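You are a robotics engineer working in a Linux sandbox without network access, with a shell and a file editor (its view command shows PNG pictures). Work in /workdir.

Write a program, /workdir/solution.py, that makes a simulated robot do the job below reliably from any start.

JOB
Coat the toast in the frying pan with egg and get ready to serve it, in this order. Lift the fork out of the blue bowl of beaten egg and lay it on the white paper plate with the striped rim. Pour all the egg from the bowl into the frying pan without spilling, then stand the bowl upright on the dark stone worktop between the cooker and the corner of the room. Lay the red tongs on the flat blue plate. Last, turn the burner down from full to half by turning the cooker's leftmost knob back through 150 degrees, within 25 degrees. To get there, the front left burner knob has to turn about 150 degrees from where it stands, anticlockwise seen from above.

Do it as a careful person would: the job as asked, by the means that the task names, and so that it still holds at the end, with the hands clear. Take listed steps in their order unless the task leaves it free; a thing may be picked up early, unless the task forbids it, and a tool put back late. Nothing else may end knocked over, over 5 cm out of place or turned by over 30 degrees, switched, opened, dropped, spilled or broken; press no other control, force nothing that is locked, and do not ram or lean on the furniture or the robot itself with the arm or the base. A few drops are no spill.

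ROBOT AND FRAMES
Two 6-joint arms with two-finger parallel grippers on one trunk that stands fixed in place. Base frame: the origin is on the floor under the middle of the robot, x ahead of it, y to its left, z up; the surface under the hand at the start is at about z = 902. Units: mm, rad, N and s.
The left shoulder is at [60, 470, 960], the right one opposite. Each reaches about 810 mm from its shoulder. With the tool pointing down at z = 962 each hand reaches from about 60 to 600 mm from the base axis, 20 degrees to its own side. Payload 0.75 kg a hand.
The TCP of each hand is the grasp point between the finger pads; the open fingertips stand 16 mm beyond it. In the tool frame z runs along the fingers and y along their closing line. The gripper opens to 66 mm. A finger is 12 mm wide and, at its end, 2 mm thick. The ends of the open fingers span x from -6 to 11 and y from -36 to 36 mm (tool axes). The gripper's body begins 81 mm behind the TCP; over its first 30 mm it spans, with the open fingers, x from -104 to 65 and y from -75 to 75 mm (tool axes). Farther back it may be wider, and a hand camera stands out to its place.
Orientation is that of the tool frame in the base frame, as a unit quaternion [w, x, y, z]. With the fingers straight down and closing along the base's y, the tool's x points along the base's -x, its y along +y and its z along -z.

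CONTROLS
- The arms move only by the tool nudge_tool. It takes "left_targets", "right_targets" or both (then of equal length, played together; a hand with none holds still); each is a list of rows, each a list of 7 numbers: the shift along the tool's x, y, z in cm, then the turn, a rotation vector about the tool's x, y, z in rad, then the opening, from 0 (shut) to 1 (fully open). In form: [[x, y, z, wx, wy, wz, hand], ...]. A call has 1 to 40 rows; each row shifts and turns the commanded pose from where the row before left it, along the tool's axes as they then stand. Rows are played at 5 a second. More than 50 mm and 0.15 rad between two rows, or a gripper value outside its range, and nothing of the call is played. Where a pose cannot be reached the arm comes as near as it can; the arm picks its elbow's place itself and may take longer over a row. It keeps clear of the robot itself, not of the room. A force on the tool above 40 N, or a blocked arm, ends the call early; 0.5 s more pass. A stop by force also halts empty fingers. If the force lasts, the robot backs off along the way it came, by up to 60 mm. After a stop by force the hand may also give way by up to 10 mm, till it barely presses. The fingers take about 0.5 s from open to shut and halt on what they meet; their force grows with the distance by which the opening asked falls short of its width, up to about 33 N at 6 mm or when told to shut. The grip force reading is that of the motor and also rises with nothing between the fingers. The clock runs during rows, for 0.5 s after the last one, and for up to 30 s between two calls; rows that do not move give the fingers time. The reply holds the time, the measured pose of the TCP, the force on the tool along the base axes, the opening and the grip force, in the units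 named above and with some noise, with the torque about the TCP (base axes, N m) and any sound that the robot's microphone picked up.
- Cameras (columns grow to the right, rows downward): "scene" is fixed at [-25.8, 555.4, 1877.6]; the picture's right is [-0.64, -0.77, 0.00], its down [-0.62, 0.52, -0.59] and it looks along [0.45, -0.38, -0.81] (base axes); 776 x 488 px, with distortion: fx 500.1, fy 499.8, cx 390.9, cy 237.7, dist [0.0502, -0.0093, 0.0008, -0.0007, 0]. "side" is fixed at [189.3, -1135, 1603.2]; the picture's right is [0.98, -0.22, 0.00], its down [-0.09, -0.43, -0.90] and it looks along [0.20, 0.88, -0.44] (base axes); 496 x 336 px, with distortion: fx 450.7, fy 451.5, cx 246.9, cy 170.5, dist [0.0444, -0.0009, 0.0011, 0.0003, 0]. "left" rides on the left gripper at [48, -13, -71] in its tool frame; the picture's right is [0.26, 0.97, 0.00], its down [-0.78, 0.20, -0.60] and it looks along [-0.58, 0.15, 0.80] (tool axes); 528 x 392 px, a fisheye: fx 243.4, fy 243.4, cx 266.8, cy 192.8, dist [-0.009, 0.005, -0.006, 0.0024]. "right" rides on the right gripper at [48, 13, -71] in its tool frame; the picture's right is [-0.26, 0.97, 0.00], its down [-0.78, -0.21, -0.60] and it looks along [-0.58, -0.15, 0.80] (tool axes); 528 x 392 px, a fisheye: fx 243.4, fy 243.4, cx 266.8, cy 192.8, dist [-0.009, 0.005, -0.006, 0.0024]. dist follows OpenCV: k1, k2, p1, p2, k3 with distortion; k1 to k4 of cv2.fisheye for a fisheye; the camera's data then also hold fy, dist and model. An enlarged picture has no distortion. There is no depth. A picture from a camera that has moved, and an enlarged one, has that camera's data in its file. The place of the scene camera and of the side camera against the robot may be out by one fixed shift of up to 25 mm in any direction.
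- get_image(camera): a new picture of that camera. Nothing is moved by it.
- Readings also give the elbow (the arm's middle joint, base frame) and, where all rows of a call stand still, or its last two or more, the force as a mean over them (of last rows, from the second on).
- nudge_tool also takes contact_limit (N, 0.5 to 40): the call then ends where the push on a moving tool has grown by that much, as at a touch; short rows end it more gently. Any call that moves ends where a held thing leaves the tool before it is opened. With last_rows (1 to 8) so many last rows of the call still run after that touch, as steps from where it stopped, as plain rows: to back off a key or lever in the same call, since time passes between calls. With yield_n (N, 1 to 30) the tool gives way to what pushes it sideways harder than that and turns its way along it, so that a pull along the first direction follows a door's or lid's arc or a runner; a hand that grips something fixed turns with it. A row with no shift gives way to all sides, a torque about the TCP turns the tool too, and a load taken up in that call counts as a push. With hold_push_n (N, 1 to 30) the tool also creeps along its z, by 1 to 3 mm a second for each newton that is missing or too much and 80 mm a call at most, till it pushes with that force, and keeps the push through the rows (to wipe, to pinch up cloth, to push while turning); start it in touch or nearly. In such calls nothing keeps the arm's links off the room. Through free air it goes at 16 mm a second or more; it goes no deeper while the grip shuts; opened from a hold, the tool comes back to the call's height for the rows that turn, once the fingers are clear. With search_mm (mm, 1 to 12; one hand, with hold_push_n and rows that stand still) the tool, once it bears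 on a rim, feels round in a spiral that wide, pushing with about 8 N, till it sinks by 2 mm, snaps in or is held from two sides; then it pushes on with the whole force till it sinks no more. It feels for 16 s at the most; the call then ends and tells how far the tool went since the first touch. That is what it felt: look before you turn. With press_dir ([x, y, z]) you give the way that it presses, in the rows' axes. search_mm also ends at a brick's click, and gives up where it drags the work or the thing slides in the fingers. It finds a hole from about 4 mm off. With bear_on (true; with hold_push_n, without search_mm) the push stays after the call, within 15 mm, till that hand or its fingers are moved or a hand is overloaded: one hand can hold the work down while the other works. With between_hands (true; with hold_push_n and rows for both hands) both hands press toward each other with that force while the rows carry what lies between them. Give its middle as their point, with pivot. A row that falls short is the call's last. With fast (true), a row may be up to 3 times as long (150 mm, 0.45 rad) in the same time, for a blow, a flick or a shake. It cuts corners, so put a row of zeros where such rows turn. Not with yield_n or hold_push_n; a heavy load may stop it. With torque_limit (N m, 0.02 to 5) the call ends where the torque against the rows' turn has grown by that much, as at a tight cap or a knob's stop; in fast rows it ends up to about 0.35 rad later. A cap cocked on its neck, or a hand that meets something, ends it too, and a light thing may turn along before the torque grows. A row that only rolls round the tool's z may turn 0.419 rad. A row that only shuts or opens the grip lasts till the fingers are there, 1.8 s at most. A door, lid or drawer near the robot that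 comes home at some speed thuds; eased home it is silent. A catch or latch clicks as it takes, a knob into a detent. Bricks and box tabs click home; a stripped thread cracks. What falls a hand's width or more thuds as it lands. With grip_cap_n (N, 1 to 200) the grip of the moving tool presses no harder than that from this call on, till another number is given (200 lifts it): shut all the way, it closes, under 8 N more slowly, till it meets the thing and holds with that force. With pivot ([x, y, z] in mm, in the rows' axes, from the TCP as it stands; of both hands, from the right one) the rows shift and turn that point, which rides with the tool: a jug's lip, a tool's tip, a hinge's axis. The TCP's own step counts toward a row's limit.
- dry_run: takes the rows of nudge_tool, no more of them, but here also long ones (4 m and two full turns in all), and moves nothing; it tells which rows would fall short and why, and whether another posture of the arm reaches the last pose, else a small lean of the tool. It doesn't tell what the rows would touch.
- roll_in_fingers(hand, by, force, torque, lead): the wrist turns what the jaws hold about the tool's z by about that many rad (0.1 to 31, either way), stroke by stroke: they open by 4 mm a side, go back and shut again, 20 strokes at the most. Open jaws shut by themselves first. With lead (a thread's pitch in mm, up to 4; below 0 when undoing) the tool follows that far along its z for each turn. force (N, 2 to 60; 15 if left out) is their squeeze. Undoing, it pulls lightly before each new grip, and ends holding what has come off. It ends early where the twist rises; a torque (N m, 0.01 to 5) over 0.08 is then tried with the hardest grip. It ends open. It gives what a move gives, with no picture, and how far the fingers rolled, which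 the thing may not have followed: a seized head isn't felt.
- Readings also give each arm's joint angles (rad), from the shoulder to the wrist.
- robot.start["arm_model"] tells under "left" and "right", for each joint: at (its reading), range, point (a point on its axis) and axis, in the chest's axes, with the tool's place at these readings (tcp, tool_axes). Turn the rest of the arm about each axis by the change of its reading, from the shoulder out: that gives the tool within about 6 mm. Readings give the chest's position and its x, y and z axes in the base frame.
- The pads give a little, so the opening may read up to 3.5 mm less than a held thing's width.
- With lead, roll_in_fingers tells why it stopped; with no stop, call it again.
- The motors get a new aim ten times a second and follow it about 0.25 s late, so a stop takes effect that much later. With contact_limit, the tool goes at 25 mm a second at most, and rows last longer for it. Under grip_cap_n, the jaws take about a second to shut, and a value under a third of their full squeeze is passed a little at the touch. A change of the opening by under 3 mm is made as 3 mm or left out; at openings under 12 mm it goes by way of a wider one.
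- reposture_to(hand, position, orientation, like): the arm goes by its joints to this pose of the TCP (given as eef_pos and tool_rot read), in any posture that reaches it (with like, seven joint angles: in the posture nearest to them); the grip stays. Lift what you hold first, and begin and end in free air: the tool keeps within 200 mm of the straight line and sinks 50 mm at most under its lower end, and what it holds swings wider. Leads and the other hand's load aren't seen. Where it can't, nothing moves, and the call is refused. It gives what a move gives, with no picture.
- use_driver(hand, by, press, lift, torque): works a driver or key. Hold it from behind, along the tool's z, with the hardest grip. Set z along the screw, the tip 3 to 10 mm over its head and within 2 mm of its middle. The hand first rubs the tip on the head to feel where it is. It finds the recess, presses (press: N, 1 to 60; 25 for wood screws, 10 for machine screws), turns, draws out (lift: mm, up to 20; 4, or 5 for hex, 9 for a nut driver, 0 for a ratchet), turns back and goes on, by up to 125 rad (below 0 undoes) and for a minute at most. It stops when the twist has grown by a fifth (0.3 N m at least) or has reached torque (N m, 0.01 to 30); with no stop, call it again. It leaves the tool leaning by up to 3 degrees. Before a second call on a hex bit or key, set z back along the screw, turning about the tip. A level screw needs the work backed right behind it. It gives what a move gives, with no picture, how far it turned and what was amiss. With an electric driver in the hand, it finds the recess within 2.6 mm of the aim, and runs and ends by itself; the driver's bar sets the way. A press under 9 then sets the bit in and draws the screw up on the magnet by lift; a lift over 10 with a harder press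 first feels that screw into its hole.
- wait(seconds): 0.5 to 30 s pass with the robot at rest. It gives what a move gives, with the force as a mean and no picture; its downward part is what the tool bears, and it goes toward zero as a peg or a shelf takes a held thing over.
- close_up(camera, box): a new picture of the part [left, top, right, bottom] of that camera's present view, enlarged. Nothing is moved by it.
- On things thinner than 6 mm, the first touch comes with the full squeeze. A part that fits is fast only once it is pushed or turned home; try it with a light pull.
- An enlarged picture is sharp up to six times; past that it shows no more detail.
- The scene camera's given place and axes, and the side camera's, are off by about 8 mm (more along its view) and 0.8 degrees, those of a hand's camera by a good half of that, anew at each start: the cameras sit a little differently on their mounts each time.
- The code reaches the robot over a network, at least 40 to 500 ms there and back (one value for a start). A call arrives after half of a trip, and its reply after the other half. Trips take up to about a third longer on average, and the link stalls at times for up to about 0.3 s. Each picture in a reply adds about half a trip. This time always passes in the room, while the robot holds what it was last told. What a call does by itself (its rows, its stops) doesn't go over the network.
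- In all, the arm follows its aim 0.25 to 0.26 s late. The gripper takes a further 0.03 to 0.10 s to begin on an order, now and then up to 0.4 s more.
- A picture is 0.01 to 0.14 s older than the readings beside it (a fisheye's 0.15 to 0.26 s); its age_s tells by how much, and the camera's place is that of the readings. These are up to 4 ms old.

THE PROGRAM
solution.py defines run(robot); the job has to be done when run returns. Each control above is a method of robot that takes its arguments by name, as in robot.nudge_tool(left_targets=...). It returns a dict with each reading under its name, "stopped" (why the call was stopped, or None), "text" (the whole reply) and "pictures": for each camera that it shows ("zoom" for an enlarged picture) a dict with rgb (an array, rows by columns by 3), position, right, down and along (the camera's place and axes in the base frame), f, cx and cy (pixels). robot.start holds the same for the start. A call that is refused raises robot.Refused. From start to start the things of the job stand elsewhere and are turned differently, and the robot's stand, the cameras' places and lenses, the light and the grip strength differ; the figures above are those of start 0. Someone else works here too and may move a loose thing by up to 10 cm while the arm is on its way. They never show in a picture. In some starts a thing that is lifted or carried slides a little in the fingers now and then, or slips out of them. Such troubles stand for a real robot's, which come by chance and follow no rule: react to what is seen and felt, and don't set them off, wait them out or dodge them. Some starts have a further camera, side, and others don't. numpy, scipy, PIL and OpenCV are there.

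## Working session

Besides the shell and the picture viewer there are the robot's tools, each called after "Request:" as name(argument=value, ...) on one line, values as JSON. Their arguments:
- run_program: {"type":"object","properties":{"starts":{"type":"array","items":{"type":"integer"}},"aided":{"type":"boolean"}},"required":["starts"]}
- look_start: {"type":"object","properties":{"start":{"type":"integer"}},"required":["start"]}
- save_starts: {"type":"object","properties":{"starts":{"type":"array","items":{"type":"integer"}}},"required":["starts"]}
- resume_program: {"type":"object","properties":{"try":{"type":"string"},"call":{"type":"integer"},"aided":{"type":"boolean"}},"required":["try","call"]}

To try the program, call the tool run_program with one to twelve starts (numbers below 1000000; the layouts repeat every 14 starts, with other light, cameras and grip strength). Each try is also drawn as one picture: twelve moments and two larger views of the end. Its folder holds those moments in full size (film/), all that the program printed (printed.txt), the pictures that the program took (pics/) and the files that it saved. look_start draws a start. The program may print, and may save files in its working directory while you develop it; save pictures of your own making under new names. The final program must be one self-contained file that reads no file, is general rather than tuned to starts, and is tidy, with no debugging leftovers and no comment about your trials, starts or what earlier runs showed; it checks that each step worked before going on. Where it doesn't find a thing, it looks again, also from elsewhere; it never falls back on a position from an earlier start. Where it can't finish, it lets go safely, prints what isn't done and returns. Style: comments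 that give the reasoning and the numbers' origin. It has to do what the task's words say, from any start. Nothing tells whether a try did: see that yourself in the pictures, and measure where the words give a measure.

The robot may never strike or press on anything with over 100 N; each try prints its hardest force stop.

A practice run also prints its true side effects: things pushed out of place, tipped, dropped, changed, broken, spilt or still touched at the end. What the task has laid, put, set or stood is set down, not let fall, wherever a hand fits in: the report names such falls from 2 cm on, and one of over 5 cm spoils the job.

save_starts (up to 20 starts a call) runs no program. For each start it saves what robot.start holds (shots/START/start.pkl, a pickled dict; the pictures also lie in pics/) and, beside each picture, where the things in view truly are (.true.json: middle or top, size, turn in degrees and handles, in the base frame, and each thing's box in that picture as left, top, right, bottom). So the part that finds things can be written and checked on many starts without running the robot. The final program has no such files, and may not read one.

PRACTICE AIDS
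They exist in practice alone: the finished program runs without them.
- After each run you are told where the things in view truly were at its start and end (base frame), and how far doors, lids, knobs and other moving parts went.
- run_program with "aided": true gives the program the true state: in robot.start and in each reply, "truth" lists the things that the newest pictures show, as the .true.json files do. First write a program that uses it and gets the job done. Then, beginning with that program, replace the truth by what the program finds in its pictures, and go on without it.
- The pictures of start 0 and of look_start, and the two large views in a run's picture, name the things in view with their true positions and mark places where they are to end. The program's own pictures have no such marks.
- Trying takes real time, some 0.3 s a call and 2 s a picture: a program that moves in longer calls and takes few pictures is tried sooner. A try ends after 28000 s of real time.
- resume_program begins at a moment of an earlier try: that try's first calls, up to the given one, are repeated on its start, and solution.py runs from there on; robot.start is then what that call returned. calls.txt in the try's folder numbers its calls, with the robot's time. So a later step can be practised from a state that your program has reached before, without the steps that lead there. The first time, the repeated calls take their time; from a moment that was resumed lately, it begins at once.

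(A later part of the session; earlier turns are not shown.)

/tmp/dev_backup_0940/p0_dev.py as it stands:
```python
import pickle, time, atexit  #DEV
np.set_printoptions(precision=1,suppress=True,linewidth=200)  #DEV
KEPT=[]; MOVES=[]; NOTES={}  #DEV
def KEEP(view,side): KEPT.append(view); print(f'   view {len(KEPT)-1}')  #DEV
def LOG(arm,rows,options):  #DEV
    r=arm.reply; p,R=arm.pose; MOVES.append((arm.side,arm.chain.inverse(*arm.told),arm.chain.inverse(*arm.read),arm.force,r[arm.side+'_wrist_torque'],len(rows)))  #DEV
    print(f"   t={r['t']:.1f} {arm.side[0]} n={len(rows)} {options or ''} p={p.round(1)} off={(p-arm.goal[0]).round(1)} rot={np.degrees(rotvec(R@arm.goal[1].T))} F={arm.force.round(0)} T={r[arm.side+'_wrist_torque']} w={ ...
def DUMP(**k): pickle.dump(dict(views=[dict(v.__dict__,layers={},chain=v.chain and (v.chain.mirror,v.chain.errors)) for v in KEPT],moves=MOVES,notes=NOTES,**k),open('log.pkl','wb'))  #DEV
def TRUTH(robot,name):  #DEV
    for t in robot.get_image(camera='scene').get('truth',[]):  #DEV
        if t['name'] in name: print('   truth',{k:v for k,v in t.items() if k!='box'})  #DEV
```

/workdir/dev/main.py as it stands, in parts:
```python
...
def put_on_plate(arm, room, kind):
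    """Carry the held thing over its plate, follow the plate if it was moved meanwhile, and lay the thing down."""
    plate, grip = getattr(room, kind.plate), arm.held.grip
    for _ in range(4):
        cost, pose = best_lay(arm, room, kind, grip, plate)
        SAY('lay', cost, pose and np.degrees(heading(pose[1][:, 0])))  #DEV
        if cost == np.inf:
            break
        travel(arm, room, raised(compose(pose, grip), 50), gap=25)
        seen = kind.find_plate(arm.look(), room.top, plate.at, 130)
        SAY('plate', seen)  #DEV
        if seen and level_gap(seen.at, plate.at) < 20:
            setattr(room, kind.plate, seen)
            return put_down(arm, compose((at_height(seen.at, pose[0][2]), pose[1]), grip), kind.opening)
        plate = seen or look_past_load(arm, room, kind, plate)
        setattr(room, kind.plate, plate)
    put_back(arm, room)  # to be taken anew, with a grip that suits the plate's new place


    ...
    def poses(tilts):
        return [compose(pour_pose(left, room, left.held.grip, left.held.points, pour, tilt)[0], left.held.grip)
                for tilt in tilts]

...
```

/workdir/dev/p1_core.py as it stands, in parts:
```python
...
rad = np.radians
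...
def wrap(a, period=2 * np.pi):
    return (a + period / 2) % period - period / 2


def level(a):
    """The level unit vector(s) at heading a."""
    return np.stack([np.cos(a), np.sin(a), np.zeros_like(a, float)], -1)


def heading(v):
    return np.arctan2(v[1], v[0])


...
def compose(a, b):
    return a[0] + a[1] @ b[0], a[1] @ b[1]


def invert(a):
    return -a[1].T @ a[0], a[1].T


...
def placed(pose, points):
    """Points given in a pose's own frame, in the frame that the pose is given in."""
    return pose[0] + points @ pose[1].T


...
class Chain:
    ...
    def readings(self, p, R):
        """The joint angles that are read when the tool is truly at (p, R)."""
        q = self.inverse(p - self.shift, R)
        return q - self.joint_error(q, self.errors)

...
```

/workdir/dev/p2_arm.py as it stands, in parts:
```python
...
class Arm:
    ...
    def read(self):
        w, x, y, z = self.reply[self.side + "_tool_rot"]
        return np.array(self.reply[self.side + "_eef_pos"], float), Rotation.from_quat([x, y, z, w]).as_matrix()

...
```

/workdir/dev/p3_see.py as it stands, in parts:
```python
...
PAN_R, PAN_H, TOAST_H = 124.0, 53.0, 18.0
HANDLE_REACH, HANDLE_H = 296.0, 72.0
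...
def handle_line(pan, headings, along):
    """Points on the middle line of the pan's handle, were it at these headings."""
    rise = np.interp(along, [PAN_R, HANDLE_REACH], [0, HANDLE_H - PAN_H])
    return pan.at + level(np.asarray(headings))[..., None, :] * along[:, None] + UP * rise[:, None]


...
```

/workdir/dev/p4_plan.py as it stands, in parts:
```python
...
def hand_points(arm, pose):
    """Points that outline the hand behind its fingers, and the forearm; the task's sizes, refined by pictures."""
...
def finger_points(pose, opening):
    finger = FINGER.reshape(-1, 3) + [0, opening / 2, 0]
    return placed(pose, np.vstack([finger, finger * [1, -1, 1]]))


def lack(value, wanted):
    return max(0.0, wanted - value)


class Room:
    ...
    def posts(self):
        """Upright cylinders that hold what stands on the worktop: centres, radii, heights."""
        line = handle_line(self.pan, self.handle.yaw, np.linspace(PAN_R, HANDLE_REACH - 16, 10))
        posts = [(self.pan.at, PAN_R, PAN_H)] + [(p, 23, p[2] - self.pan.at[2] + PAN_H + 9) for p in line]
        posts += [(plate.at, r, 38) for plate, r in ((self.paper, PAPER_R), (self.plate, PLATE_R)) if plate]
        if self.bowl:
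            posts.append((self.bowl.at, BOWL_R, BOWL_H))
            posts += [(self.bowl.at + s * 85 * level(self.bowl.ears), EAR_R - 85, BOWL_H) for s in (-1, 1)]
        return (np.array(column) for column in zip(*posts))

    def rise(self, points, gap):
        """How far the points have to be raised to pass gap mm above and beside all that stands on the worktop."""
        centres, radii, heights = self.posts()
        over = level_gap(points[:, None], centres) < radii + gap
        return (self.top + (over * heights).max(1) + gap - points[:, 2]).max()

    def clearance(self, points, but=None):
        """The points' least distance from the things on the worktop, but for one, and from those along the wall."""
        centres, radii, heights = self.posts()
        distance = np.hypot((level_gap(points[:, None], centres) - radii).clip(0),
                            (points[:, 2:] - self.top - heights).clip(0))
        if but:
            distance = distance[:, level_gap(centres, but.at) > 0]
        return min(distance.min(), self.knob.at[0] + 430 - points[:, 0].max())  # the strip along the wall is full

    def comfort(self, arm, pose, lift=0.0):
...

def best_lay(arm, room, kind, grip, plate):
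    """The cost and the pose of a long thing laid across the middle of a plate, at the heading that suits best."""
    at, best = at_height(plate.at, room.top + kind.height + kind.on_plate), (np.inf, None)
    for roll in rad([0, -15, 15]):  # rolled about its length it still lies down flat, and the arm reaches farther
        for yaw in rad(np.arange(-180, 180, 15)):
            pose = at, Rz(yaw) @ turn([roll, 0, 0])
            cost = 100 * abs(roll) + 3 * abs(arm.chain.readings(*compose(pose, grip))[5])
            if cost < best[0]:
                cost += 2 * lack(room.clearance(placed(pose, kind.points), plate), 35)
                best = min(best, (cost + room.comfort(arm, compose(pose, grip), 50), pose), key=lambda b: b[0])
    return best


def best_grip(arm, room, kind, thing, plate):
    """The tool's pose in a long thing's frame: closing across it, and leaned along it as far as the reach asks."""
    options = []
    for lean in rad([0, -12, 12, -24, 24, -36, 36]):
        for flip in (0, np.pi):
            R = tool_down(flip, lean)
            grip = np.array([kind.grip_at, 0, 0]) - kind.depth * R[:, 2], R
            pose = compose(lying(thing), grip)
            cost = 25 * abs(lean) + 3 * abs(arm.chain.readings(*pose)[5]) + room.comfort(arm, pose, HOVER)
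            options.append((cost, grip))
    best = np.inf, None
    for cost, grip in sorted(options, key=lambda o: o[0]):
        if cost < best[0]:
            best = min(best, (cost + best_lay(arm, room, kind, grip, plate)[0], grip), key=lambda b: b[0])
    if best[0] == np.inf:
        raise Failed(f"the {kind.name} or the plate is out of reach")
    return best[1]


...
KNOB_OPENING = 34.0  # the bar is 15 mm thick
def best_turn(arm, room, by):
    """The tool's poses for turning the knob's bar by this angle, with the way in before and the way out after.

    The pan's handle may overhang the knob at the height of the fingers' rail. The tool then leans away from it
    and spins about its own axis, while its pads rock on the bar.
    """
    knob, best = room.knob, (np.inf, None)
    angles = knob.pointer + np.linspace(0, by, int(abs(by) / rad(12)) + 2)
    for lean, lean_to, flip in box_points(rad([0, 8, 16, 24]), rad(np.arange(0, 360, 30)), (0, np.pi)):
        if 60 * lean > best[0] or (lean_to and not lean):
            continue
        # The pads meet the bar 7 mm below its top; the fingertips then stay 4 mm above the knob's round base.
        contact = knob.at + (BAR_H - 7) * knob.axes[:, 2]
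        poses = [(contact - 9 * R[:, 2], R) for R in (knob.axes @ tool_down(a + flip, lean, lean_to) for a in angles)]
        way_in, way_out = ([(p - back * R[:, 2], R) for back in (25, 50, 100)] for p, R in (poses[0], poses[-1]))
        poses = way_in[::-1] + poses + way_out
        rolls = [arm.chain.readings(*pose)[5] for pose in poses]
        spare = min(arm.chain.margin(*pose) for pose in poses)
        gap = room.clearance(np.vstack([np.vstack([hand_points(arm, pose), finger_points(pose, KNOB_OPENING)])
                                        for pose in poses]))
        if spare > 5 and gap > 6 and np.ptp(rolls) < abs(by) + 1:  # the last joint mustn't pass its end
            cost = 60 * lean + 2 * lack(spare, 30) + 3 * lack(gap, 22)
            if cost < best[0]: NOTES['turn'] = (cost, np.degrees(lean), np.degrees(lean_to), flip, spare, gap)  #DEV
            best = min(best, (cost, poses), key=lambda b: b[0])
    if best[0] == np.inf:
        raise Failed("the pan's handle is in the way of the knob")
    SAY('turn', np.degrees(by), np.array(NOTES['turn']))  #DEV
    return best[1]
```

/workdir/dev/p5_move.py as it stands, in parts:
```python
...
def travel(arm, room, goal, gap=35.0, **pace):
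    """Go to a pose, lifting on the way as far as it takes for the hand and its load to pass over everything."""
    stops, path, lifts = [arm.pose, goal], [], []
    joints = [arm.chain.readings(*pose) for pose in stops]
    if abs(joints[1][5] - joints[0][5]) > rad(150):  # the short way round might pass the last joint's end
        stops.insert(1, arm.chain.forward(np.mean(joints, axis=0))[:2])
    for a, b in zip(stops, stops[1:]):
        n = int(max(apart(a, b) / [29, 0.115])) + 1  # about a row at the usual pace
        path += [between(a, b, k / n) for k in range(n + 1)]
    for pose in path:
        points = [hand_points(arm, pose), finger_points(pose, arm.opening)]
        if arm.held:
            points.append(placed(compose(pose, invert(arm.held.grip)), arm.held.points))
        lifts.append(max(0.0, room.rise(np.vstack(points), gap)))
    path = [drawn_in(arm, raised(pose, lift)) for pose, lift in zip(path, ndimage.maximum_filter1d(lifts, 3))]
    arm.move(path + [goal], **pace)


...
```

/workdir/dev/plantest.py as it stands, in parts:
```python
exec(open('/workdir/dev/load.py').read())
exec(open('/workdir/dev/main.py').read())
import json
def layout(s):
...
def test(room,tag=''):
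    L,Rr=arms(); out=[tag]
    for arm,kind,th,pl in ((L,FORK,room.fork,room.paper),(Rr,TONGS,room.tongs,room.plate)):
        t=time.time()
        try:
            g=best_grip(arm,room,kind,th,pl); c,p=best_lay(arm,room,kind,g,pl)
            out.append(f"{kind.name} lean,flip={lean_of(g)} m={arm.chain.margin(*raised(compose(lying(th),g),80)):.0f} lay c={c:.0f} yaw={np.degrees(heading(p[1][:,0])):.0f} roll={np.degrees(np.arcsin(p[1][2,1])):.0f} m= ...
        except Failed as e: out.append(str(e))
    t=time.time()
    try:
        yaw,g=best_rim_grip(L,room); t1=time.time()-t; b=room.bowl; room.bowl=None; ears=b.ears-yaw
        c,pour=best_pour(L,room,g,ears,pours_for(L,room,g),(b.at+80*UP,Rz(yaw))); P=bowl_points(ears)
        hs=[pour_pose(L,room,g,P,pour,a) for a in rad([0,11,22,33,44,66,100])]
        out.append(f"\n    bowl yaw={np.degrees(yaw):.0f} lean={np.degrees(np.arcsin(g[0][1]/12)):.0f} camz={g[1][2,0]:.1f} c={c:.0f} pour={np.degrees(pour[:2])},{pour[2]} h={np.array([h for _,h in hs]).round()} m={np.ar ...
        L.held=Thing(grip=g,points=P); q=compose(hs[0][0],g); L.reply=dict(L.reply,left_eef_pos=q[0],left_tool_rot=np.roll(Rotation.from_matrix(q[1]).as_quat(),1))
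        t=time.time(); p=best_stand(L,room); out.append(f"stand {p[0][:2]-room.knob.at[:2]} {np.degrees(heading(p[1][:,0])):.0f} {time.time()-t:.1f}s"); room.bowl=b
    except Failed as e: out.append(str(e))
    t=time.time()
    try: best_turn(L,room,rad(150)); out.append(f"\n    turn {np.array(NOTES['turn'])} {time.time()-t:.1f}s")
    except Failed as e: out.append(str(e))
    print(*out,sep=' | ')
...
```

```bash
cd /workdir; python3 - <<'E'
s=open('dev/p4_plan.py').read()
s=s.replace('''        line = handle_line(self.pan, self.handle.yaw, np.linspace(PAN_R, HANDLE_REACH - 16, 10))
        posts = [(self.pan.at, PAN_R, PAN_H)] + [(p, 23, p[2] - self.pan.at[2] + PAN_H + 9) for p in line]''','''        line = handle_line(self.pan, self.handle.yaw, np.linspace(PAN_R, HANDLE_REACH - 12, 14))
        posts = [(self.pan.at, PAN_R, PAN_H)] + [(p, 17, p[2] - self.pan.at[2] + PAN_H + 9) for p in line]''')
s=s.replace('''        return min(distance.min(), self.knob.at[0] + 430 - points[:, 0].max())  # the strip along the wall is full
''','''        return min(distance.min(), self.from_wall(points))

    def from_wall(self, points):
        """How far the points stay in front of the tall things along the wall, which begin 430 mm behind the knob."""
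        return self.knob.at[0] + 430 - points[:, 0].max() if self.knob else np.inf
''')
s=s.replace('''def best_lay(arm, room, kind, grip, plate):
    """The cost and the pose of a long thing laid across the middle of a plate, at the heading that suits best."""''','''def best_lay(arm, room, kind, grip, plate, yaw_now):
    """The cost and the pose of a long thing laid across the middle of a plate, at the heading that suits best."""''')
s=s.replace('''cost = 100 * abs(roll) + 3 * abs(arm.chain.readings(*compose(pose, grip))[5])''','''cost = 100 * abs(roll) + 6 * abs(wrap(yaw - yaw_now))''')
s=s.replace('''best_lay(arm, room, kind, grip, plate)[0], grip)''','''best_lay(arm, room, kind, grip, plate, thing.yaw)[0], grip),
                      ''').replace("grip),\n                      , key","grip),\n                       key")
s=s.replace('''        gap = room.clearance(np.vstack([np.vstack([hand_points(arm, pose), finger_points(pose, KNOB_OPENING)])
                                        for pose in poses]))''','''        points = [finger_points(pose, KNOB_OPENING) for pose in poses[:4] + poses[-4:]]
        points += [np.vstack([hand_points(arm, pose), finger_points(pose, 15)]) for pose in poses]
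        gap = room.clearance(np.vstack(points))''')
open('dev/p4_plan.py','w').write(s)
s=open('dev/p5_move.py').read()
s=s.replace('''    for pose in path:
        points = [hand_points(arm, pose), finger_points(pose, arm.opening)]
        if arm.held:
            points.append(placed(compose(pose, invert(arm.held.grip)), arm.held.points))
        lifts.append(max(0.0, room.rise(np.vstack(points), gap)))
''','''    for k, pose in enumerate(path):
        points = np.vstack([hand_points(arm, pose), finger_points(pose, arm.opening)])
        if arm.held:
            points = np.vstack([points, placed(compose(pose, invert(arm.held.grip)), arm.held.points)])
        back = np.array([-lack(room.from_wall(points), 10), 0, 0])
        path[k] = pose[0] + back, pose[1]
        lifts.append(max(0.0, room.rise(points + back, gap)))
''')
open('dev/p5_move.py','w').write(s)
s=open('dev/main.py').read()
s=s.replace("cost, pose = best_lay(arm, room, kind, grip, plate)","cost, pose = best_lay(arm, room, kind, grip, plate, heading(compose(arm.pose, invert(grip))[1][:, 0]))")
open('dev/main.py','w').write(s)
s=open('dev/plantest.py').read()
s=s.replace("best_lay(arm,room,kind,g,pl)","best_lay(arm,room,kind,g,pl,th.yaw)")
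s+='''
if __name__=='__main__' and len(sys.argv)>1:
    rng=np.random.default_rng(0)
    for s in (0,1,3,12,13):
      for name in sys.argv[1:]:
        for a in rad([0,90,180,270]):
            r=layout(s); d=90*level(a); th=getattr(r,name); th.at=th.at+d
            if name=='bowl': r.fork.at=r.fork.at+d
            test(r,f'{s} {name} {d[:2].round()}')
'''
open('dev/plantest.py','w').write(s)
E
python3 dev/plantest.py | grep -v "^    bowl"; python3 dev/plantest.py pan | cut -c1-200 | grep -v "^    turn" | sed 's/| fork.*tongs lean/ tongs/' | head -50
```

```text
0 | fork lean,flip=(0.0, 1) m=58 lay c=1 yaw=-180 roll=0 m=86 0.0s | tongs lean,flip=(-36.0, 0) m=137 lay c=12 yaw=-135 roll=0 m=48 0.3s | 
    turn [ 41.7  24.  270.    3.1  51.1  16.5] 0.6s
1 | fork lean,flip=(0.0, 0) m=43 lay c=1 yaw=0 roll=0 m=46 0.0s | tongs lean,flip=(24.0, 1) m=87 lay c=5 yaw=-45 roll=0 m=47 0.1s | 
    turn [53.4 16.  60.   3.1 69.   9.8] 0.6s
2 | fork lean,flip=(0.0, 0) m=43 lay c=1 yaw=0 roll=0 m=139 0.0s | tongs lean,flip=(-24.0, 1) m=170 lay c=2 yaw=-105 roll=0 m=45 0.1s | 
    turn [53.4 16.  60.   3.1 69.   9.8] 0.6s
3 | fork lean,flip=(12.0, 1) m=40 lay c=1 yaw=-15 roll=0 m=75 0.0s | tongs lean,flip=(12.0, 1) m=74 lay c=9 yaw=-30 roll=0 m=39 0.1s | 
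    turn [53.4 16.  60.   3.1 60.1  9.8] 0.6s
4 | fork lean,flip=(12.0, 1) m=40 lay c=1 yaw=-15 roll=0 m=59 0.0s | tongs lean,flip=(12.0, 1) m=74 lay c=16 yaw=45 roll=0 m=39 0.2s | 
    turn [53.4 16.  60.   3.1 60.1  9.8] 0.6s
5 | fork lean,flip=(12.0, 1) m=40 lay c=1 yaw=-15 roll=0 m=66 0.0s | tongs lean,flip=(24.0, 1) m=59 lay c=14 yaw=45 roll=0 m=64 0.3s | 
    turn [53.4 16.  60.   3.1 60.1  9.8] 0.6s
6 | fork lean,flip=(0.0, 0) m=43 lay c=1 yaw=0 roll=0 m=47 0.0s | tongs lean,flip=(24.0, 1) m=87 lay c=5 yaw=-45 roll=0 m=47 0.2s | 
    turn [53.4 16.  60.   3.1 69.   9.8] 0.5s
7 | fork lean,flip=(12.0, 1) m=40 lay c=1 yaw=-15 roll=0 m=59 0.0s | tongs lean,flip=(24.0, 1) m=59 lay c=16 yaw=60 roll=0 m=45 0.3s | 
    turn [53.4 16.  60.   3.1 60.1  9.8] 0.5s
8 | fork lean,flip=(12.0, 0) m=56 lay c=16 yaw=15 roll=0 m=33 0.0s | tongs lean,flip=(-36.0, 0) m=137 lay c=12 yaw=-135 roll=0 m=41 0.3s | 
    turn [ 53.4  16.   60.    3.1 104.7   9.8] 0.6s
9 | fork lean,flip=(12.0, 1) m=40 lay c=1 yaw=-15 roll=0 m=47 0.0s | tongs lean,flip=(12.0, 1) m=74 lay c=19 yaw=45 roll=0 m=38 0.2s | 
    turn [53.4 16.  60.   3.1 60.1  9.8] 0.6s
10 | fork lean,flip=(0.0, 0) m=43 lay c=1 yaw=0 roll=0 m=119 0.0s | tongs lean,flip=(0.0, 1) m=129 lay c=5 yaw=-45 roll=0 m=42 0.0s | 
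    turn [53.4 16.  60.   3.1 69.   9.8] 0.6s
11 | fork lean,flip=(12.0, 0) m=97 lay c=1 yaw=0 roll=0 m=47 0.0s | tongs lean,flip=(-24.0, 1) m=153 lay c=5 yaw=-135 roll=0 m=44 0.2s | 
    turn [ 53.4  16.   60.    3.1 114.4   9.8] 0.6s
12 | fork lean,flip=(24.0, 1) m=34 lay c=1 yaw=0 roll=0 m=40 0.0s | tongs lean,flip=(12.0, 1) m=48 lay c=22 yaw=0 roll=0 m=38 0.2s | 
    turn [ 53.4  16.   60.    3.1 104.7   9.8] 0.6s
13 | fork lean,flip=(24.0, 1) m=55 lay c=1 yaw=0 roll=0 m=43 0.0s | tongs lean,flip=(-36.0, 0) m=150 lay c=12 yaw=-135 roll=0 m=48 0.3s | 
    turn [53.4 16.  60.   3.1 60.1  9.8] 0.6s
0 pan [90.  0.]  tongs,flip=(-36.0, 0) m=137 lay c=12 yaw=-135 roll=0 m=48 0.3s | no grip on the bowl reaches over the pan | 
0 pan [ 0. 90.]  tongs,flip=(-36.0, 0) m=137 lay c=12 yaw=-135 roll=0 m=48 0.3s | 
    bowl yaw=100 lean=-30 camz=0.5 c=6 pour=[-135.  120.],0 h=[134. 131. 126. 119. 111.  91. 117.] m=[ 72.  58.  45.  58.  73. 102. 123.] 1.6s | stand [190. 255.] 135 0.1s | the pan's handle is in the
0 pan [-90.   0.]  tongs,flip=(-36.0, 0) m=137 lay c=12 yaw=-135 roll=0 m=48 0.3s | 
    bowl yaw=100 lean=-30 camz=0.5 c=7 pour=[-150.  120.],0 h=[134. 131. 126. 119. 111.  91.  89.] m=[ 79.  67.  56.  72.  89. 124. 151.] 1.8s | stand [215. 230.] 75 0.0s | 
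0 pan [ -0. -90.]  tongs,flip=(-36.0, 1) m=137 lay c=36 yaw=-150 roll=0 m=55 0.4s | 
    bowl yaw=110 lean=-40 camz=0.6 c=68 pour=[-135.  120.],45 h=[134. 131. 126. 119. 111.  90.  98.] m=[62. 39. 18. 23. 29. 41. 49.] 0.9s | stand [215. 205.] 105 0.0s | 
1 pan [90.  0.]  tongs,flip=(24.0, 1) m=87 lay c=5 yaw=-45 roll=0 m=47 0.2s | no grip on the bowl reaches over the pan | 
1 pan [ 0. 90.]  tongs,flip=(-24.0, 1) m=170 lay c=2 yaw=-105 roll=0 m=43 0.1s | 
    bowl yaw=100 lean=-30 camz=0.5 c=7 pour=[-150.  120.],0 h=[134. 131. 126. 119. 111.  90. 114.] m=[ 73.  63.  54.  72.  91. 130. 141.] 1.8s | stand [215. 280.] 75 0.0s | 
1 pan [-90.   0.]  tongs,flip=(-24.0, 1) m=170 lay c=2 yaw=-105 roll=0 m=43 0.1s | 
    bowl yaw=100 lean=-30 camz=0.5 c=7 pour=[-135.  135.],0 h=[134. 131. 126. 119. 111.  91.  82.] m=[124.  96.  70.  70.  71.  76.  79.] 1.8s | stand [215. 230.] 105 0.0s | the pan's handle is in the
1 pan [ -0. -90.]  tongs,flip=(12.0, 1) m=110 lay c=33 yaw=0 roll=0 m=70 0.3s | 
    bowl yaw=90 lean=-40 camz=0.6 c=59 pour=[-135.  135.],45 h=[134. 131. 126. 119. 111.  91.  98.] m=[77. 49. 23. 23. 24. 29. 29.] 1.0s | stand [215. 230.] 75 0.0s | the pan's handle is in the way of
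3 pan [90.  0.]  tongs,flip=(12.0, 1) m=74 lay c=9 yaw=-30 roll=0 m=39 0.1s | no grip on the bowl reaches over the pan | 
3 pan [ 0. 90.]  tongs,flip=(12.0, 1) m=74 lay c=9 yaw=-30 roll=0 m=39 0.1s | 
    bowl yaw=120 lean=-40 camz=0.6 c=8 pour=[-135.  120.],0 h=[134. 131. 126. 119. 111. 103. 120.] m=[ 93.  74.  57.  66.  77.  93. 107.] 1.6s | stand [240. 280.] 105 0.0s | 
3 pan [-90.   0.]  tongs,flip=(12.0, 1) m=74 lay c=9 yaw=-30 roll=0 m=39 0.1s | 
    bowl yaw=100 lean=-30 camz=0.5 c=11 pour=[-135.  135.],0 h=[134. 131. 126. 119. 111.  91.  82.] m=[88. 62. 38. 40. 43. 53. 60.] 1.7s | stand [215. 230.] 105 0.0s | the pan's handle is in the way o
3 pan [ -0. -90.]  tongs,flip=(12.0, 1) m=74 lay c=9 yaw=-30 roll=0 m=39 0.2s | no grip on the bowl reaches over the pan | the pa
12 pan [90.  0.]  tongs,flip=(12.0, 1) m=48 lay c=22 yaw=0 roll=0 m=38 0.2s | no grip on the bowl reaches over the pan | 
12 pan [ 0. 90.]  tongs,flip=(12.0, 1) m=48 lay c=22 yaw=0 roll=0 m=38 0.2s | 
    bowl yaw=100 lean=-30 camz=0.5 c=6 pour=[-135.  120.],0 h=[134. 131. 126. 119. 111.  90. 120.] m=[ 84.  69.  55.  68.  82. 110. 128.] 1.7s | stand [215. 280.] 120 0.0s | 
12 pan [-90.   0.]  tongs,flip=(12.0, 1) m=48 lay c=22 yaw=0 roll=0 m=38 0.2s | 
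    bowl yaw=100 lean=-30 camz=0.5 c=7 pour=[-150.  120.],0 h=[134. 131. 126. 119. 111.  90. 114.] m=[ 89.  76.  64.  79.  95. 128. 152.] 1.7s | stand [215. 230.] 75 0.0s | the pan's handle is in the 
12 pan [ -0. -90.]  tongs,flip=(12.0, 1) m=48 lay c=22 yaw=0 roll=0 m=38 0.2s | 
    bowl yaw=120 lean=-40 camz=0.6 c=67 pour=[-135.  135.],45 h=[134. 131. 126. 119. 111.  91.  96.] m=[68. 43. 21. 24. 29. 41. 48.] 0.9s | stand [215. 230.] 75 0.0s | the pan's handle is in the way o
13 pan [90.  0.]  tongs,flip=(-36.0, 0) m=150 lay c=12 yaw=-135 roll=0 m=48 0.3s | no grip on the bowl reaches over the pan | 
13 pan [ 0. 90.]  tongs,flip=(-36.0, 0) m=150 lay c=12 yaw=-135 roll=0 m=48 0.3s | 
    bowl yaw=120 lean=-40 camz=0.6 c=8 pour=[-135.  120.],0 h=[134. 131. 126. 119. 111. 103. 120.] m=[ 93.  74.  57.  66.  77.  93. 107.] 1.5s | stand [215. 280.] 105 0.0s | 
13 pan [-90.   0.]  tongs,flip=(-36.0, 0) m=150 lay c=12 yaw=-135 roll=0 m=48 0.3s | 
    bowl yaw=100 lean=-30 camz=0.5 c=11 pour=[-135.  135.],0 h=[134. 131. 126. 119. 111.  91.  82.] m=[88. 62. 38. 40. 43. 53. 60.] 1.6s | stand [215. 230.] 105 0.0s | the pan's handle is in the way o
13 pan [ -0. -90.]  tongs,flip=(-36.0, 0) m=150 lay c=12 yaw=-135 roll=0 m=48 0.3s | no grip on the bowl reaches over the pan | the
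```

```bash
cd /workdir && ls dev runs && wc -l dev/p*.py dev/main.py && cat dev/build.py && cat dev/p0_dev.py
```

```text
dev:
base0.py
build.py
cam.py
fitq.py
load.py
load0.py
main.py
mont.py
p0_dev.py
p1_core.py
p2_arm.py
p3_see.py
p4_plan.py
p5_move.py
plantest.py
poses.py
resume.py
sfm.py
show.py
x1.py
x2.py
x3.py

runs:
003_start1
004_start1
004_start14
004_start3
005_start3
006_start3
007_start3
008_start3
009_start3
010_start3
    9 dev/p0_dev.py
  382 dev/p1_core.py
  105 dev/p2_arm.py
  301 dev/p3_see.py
  259 dev/p4_plan.py
  129 dev/p5_move.py
   51 dev/plantest.py
    9 dev/poses.py
  353 dev/main.py
 1598 total
import sys,glob,re
# build.py main.py [final]
parts=['dev/p1_core.py','dev/p0_dev.py']+sorted(glob.glob('dev/p[2-8]*.py'))+[sys.argv[1]]
s=''.join(open(p).read() for p in parts)
if 'final' in sys.argv: s=''.join(l for l in s.splitlines(True) if not l.rstrip().endswith('#DEV'))
compile(s,'solution.py','exec'); open('solution.py','w').write(s)
import pickle, time, traceback  #DEV
np.set_printoptions(precision=1,suppress=True,linewidth=200,legacy='1.25')  #DEV
KEPT=[]; MOVES=[]; NOTES={}; T0=time.time(); DRY=False  #DEV
def KEEP(view,side): KEPT.append(view); print(f'   view {len(KEPT)-1} {side} wall={time.time()-T0:.0f}')  #DEV
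def LOG(arm,rows,options,free=False):  #DEV
    r=arm.reply; p,R=arm.pose; F=np.array(r[arm.side+'_ft_force']); MOVES.append((arm.side,arm.chain.inverse(*arm.told),arm.chain.inverse(*arm.read),F,r[arm.side+'_wrist_torque'],len(rows),arm.way.copy(),free,arm.chain.readings(*arm.goal),bool(arm.held),r['t'],r['stopped']))  #DEV
    print(f"   t={r['t']:.1f} wall={time.time()-T0:.0f} {arm.side[0]} n={len(rows)} {options or ''} p={p.round(0)} off={(p-arm.goal[0]).round(1)} rot={np.degrees(rotvec(R@arm.goal[1].T))} m={arm.chain.margin(p,R):.0f} F={F.round(0)} w={arm.width} g={r[arm.side+'_gripper_force']}", r['stopped'] or '', *[f'{k}={v}' for k,v in r.items() if 'sound' in k or 'hear' in k or 'short' in k])  #DEV
def DUMP(**k): pickle.dump(dict(views=[dict(v.__dict__,layers={},chain=v.chain and (v.chain.mirror,v.chain.errors)) for v in KEPT],moves=MOVES,notes=NOTES,**k),open('log.pkl','wb'))  #DEV
def SAY(*a): print('  >',*a)  #DEV
```

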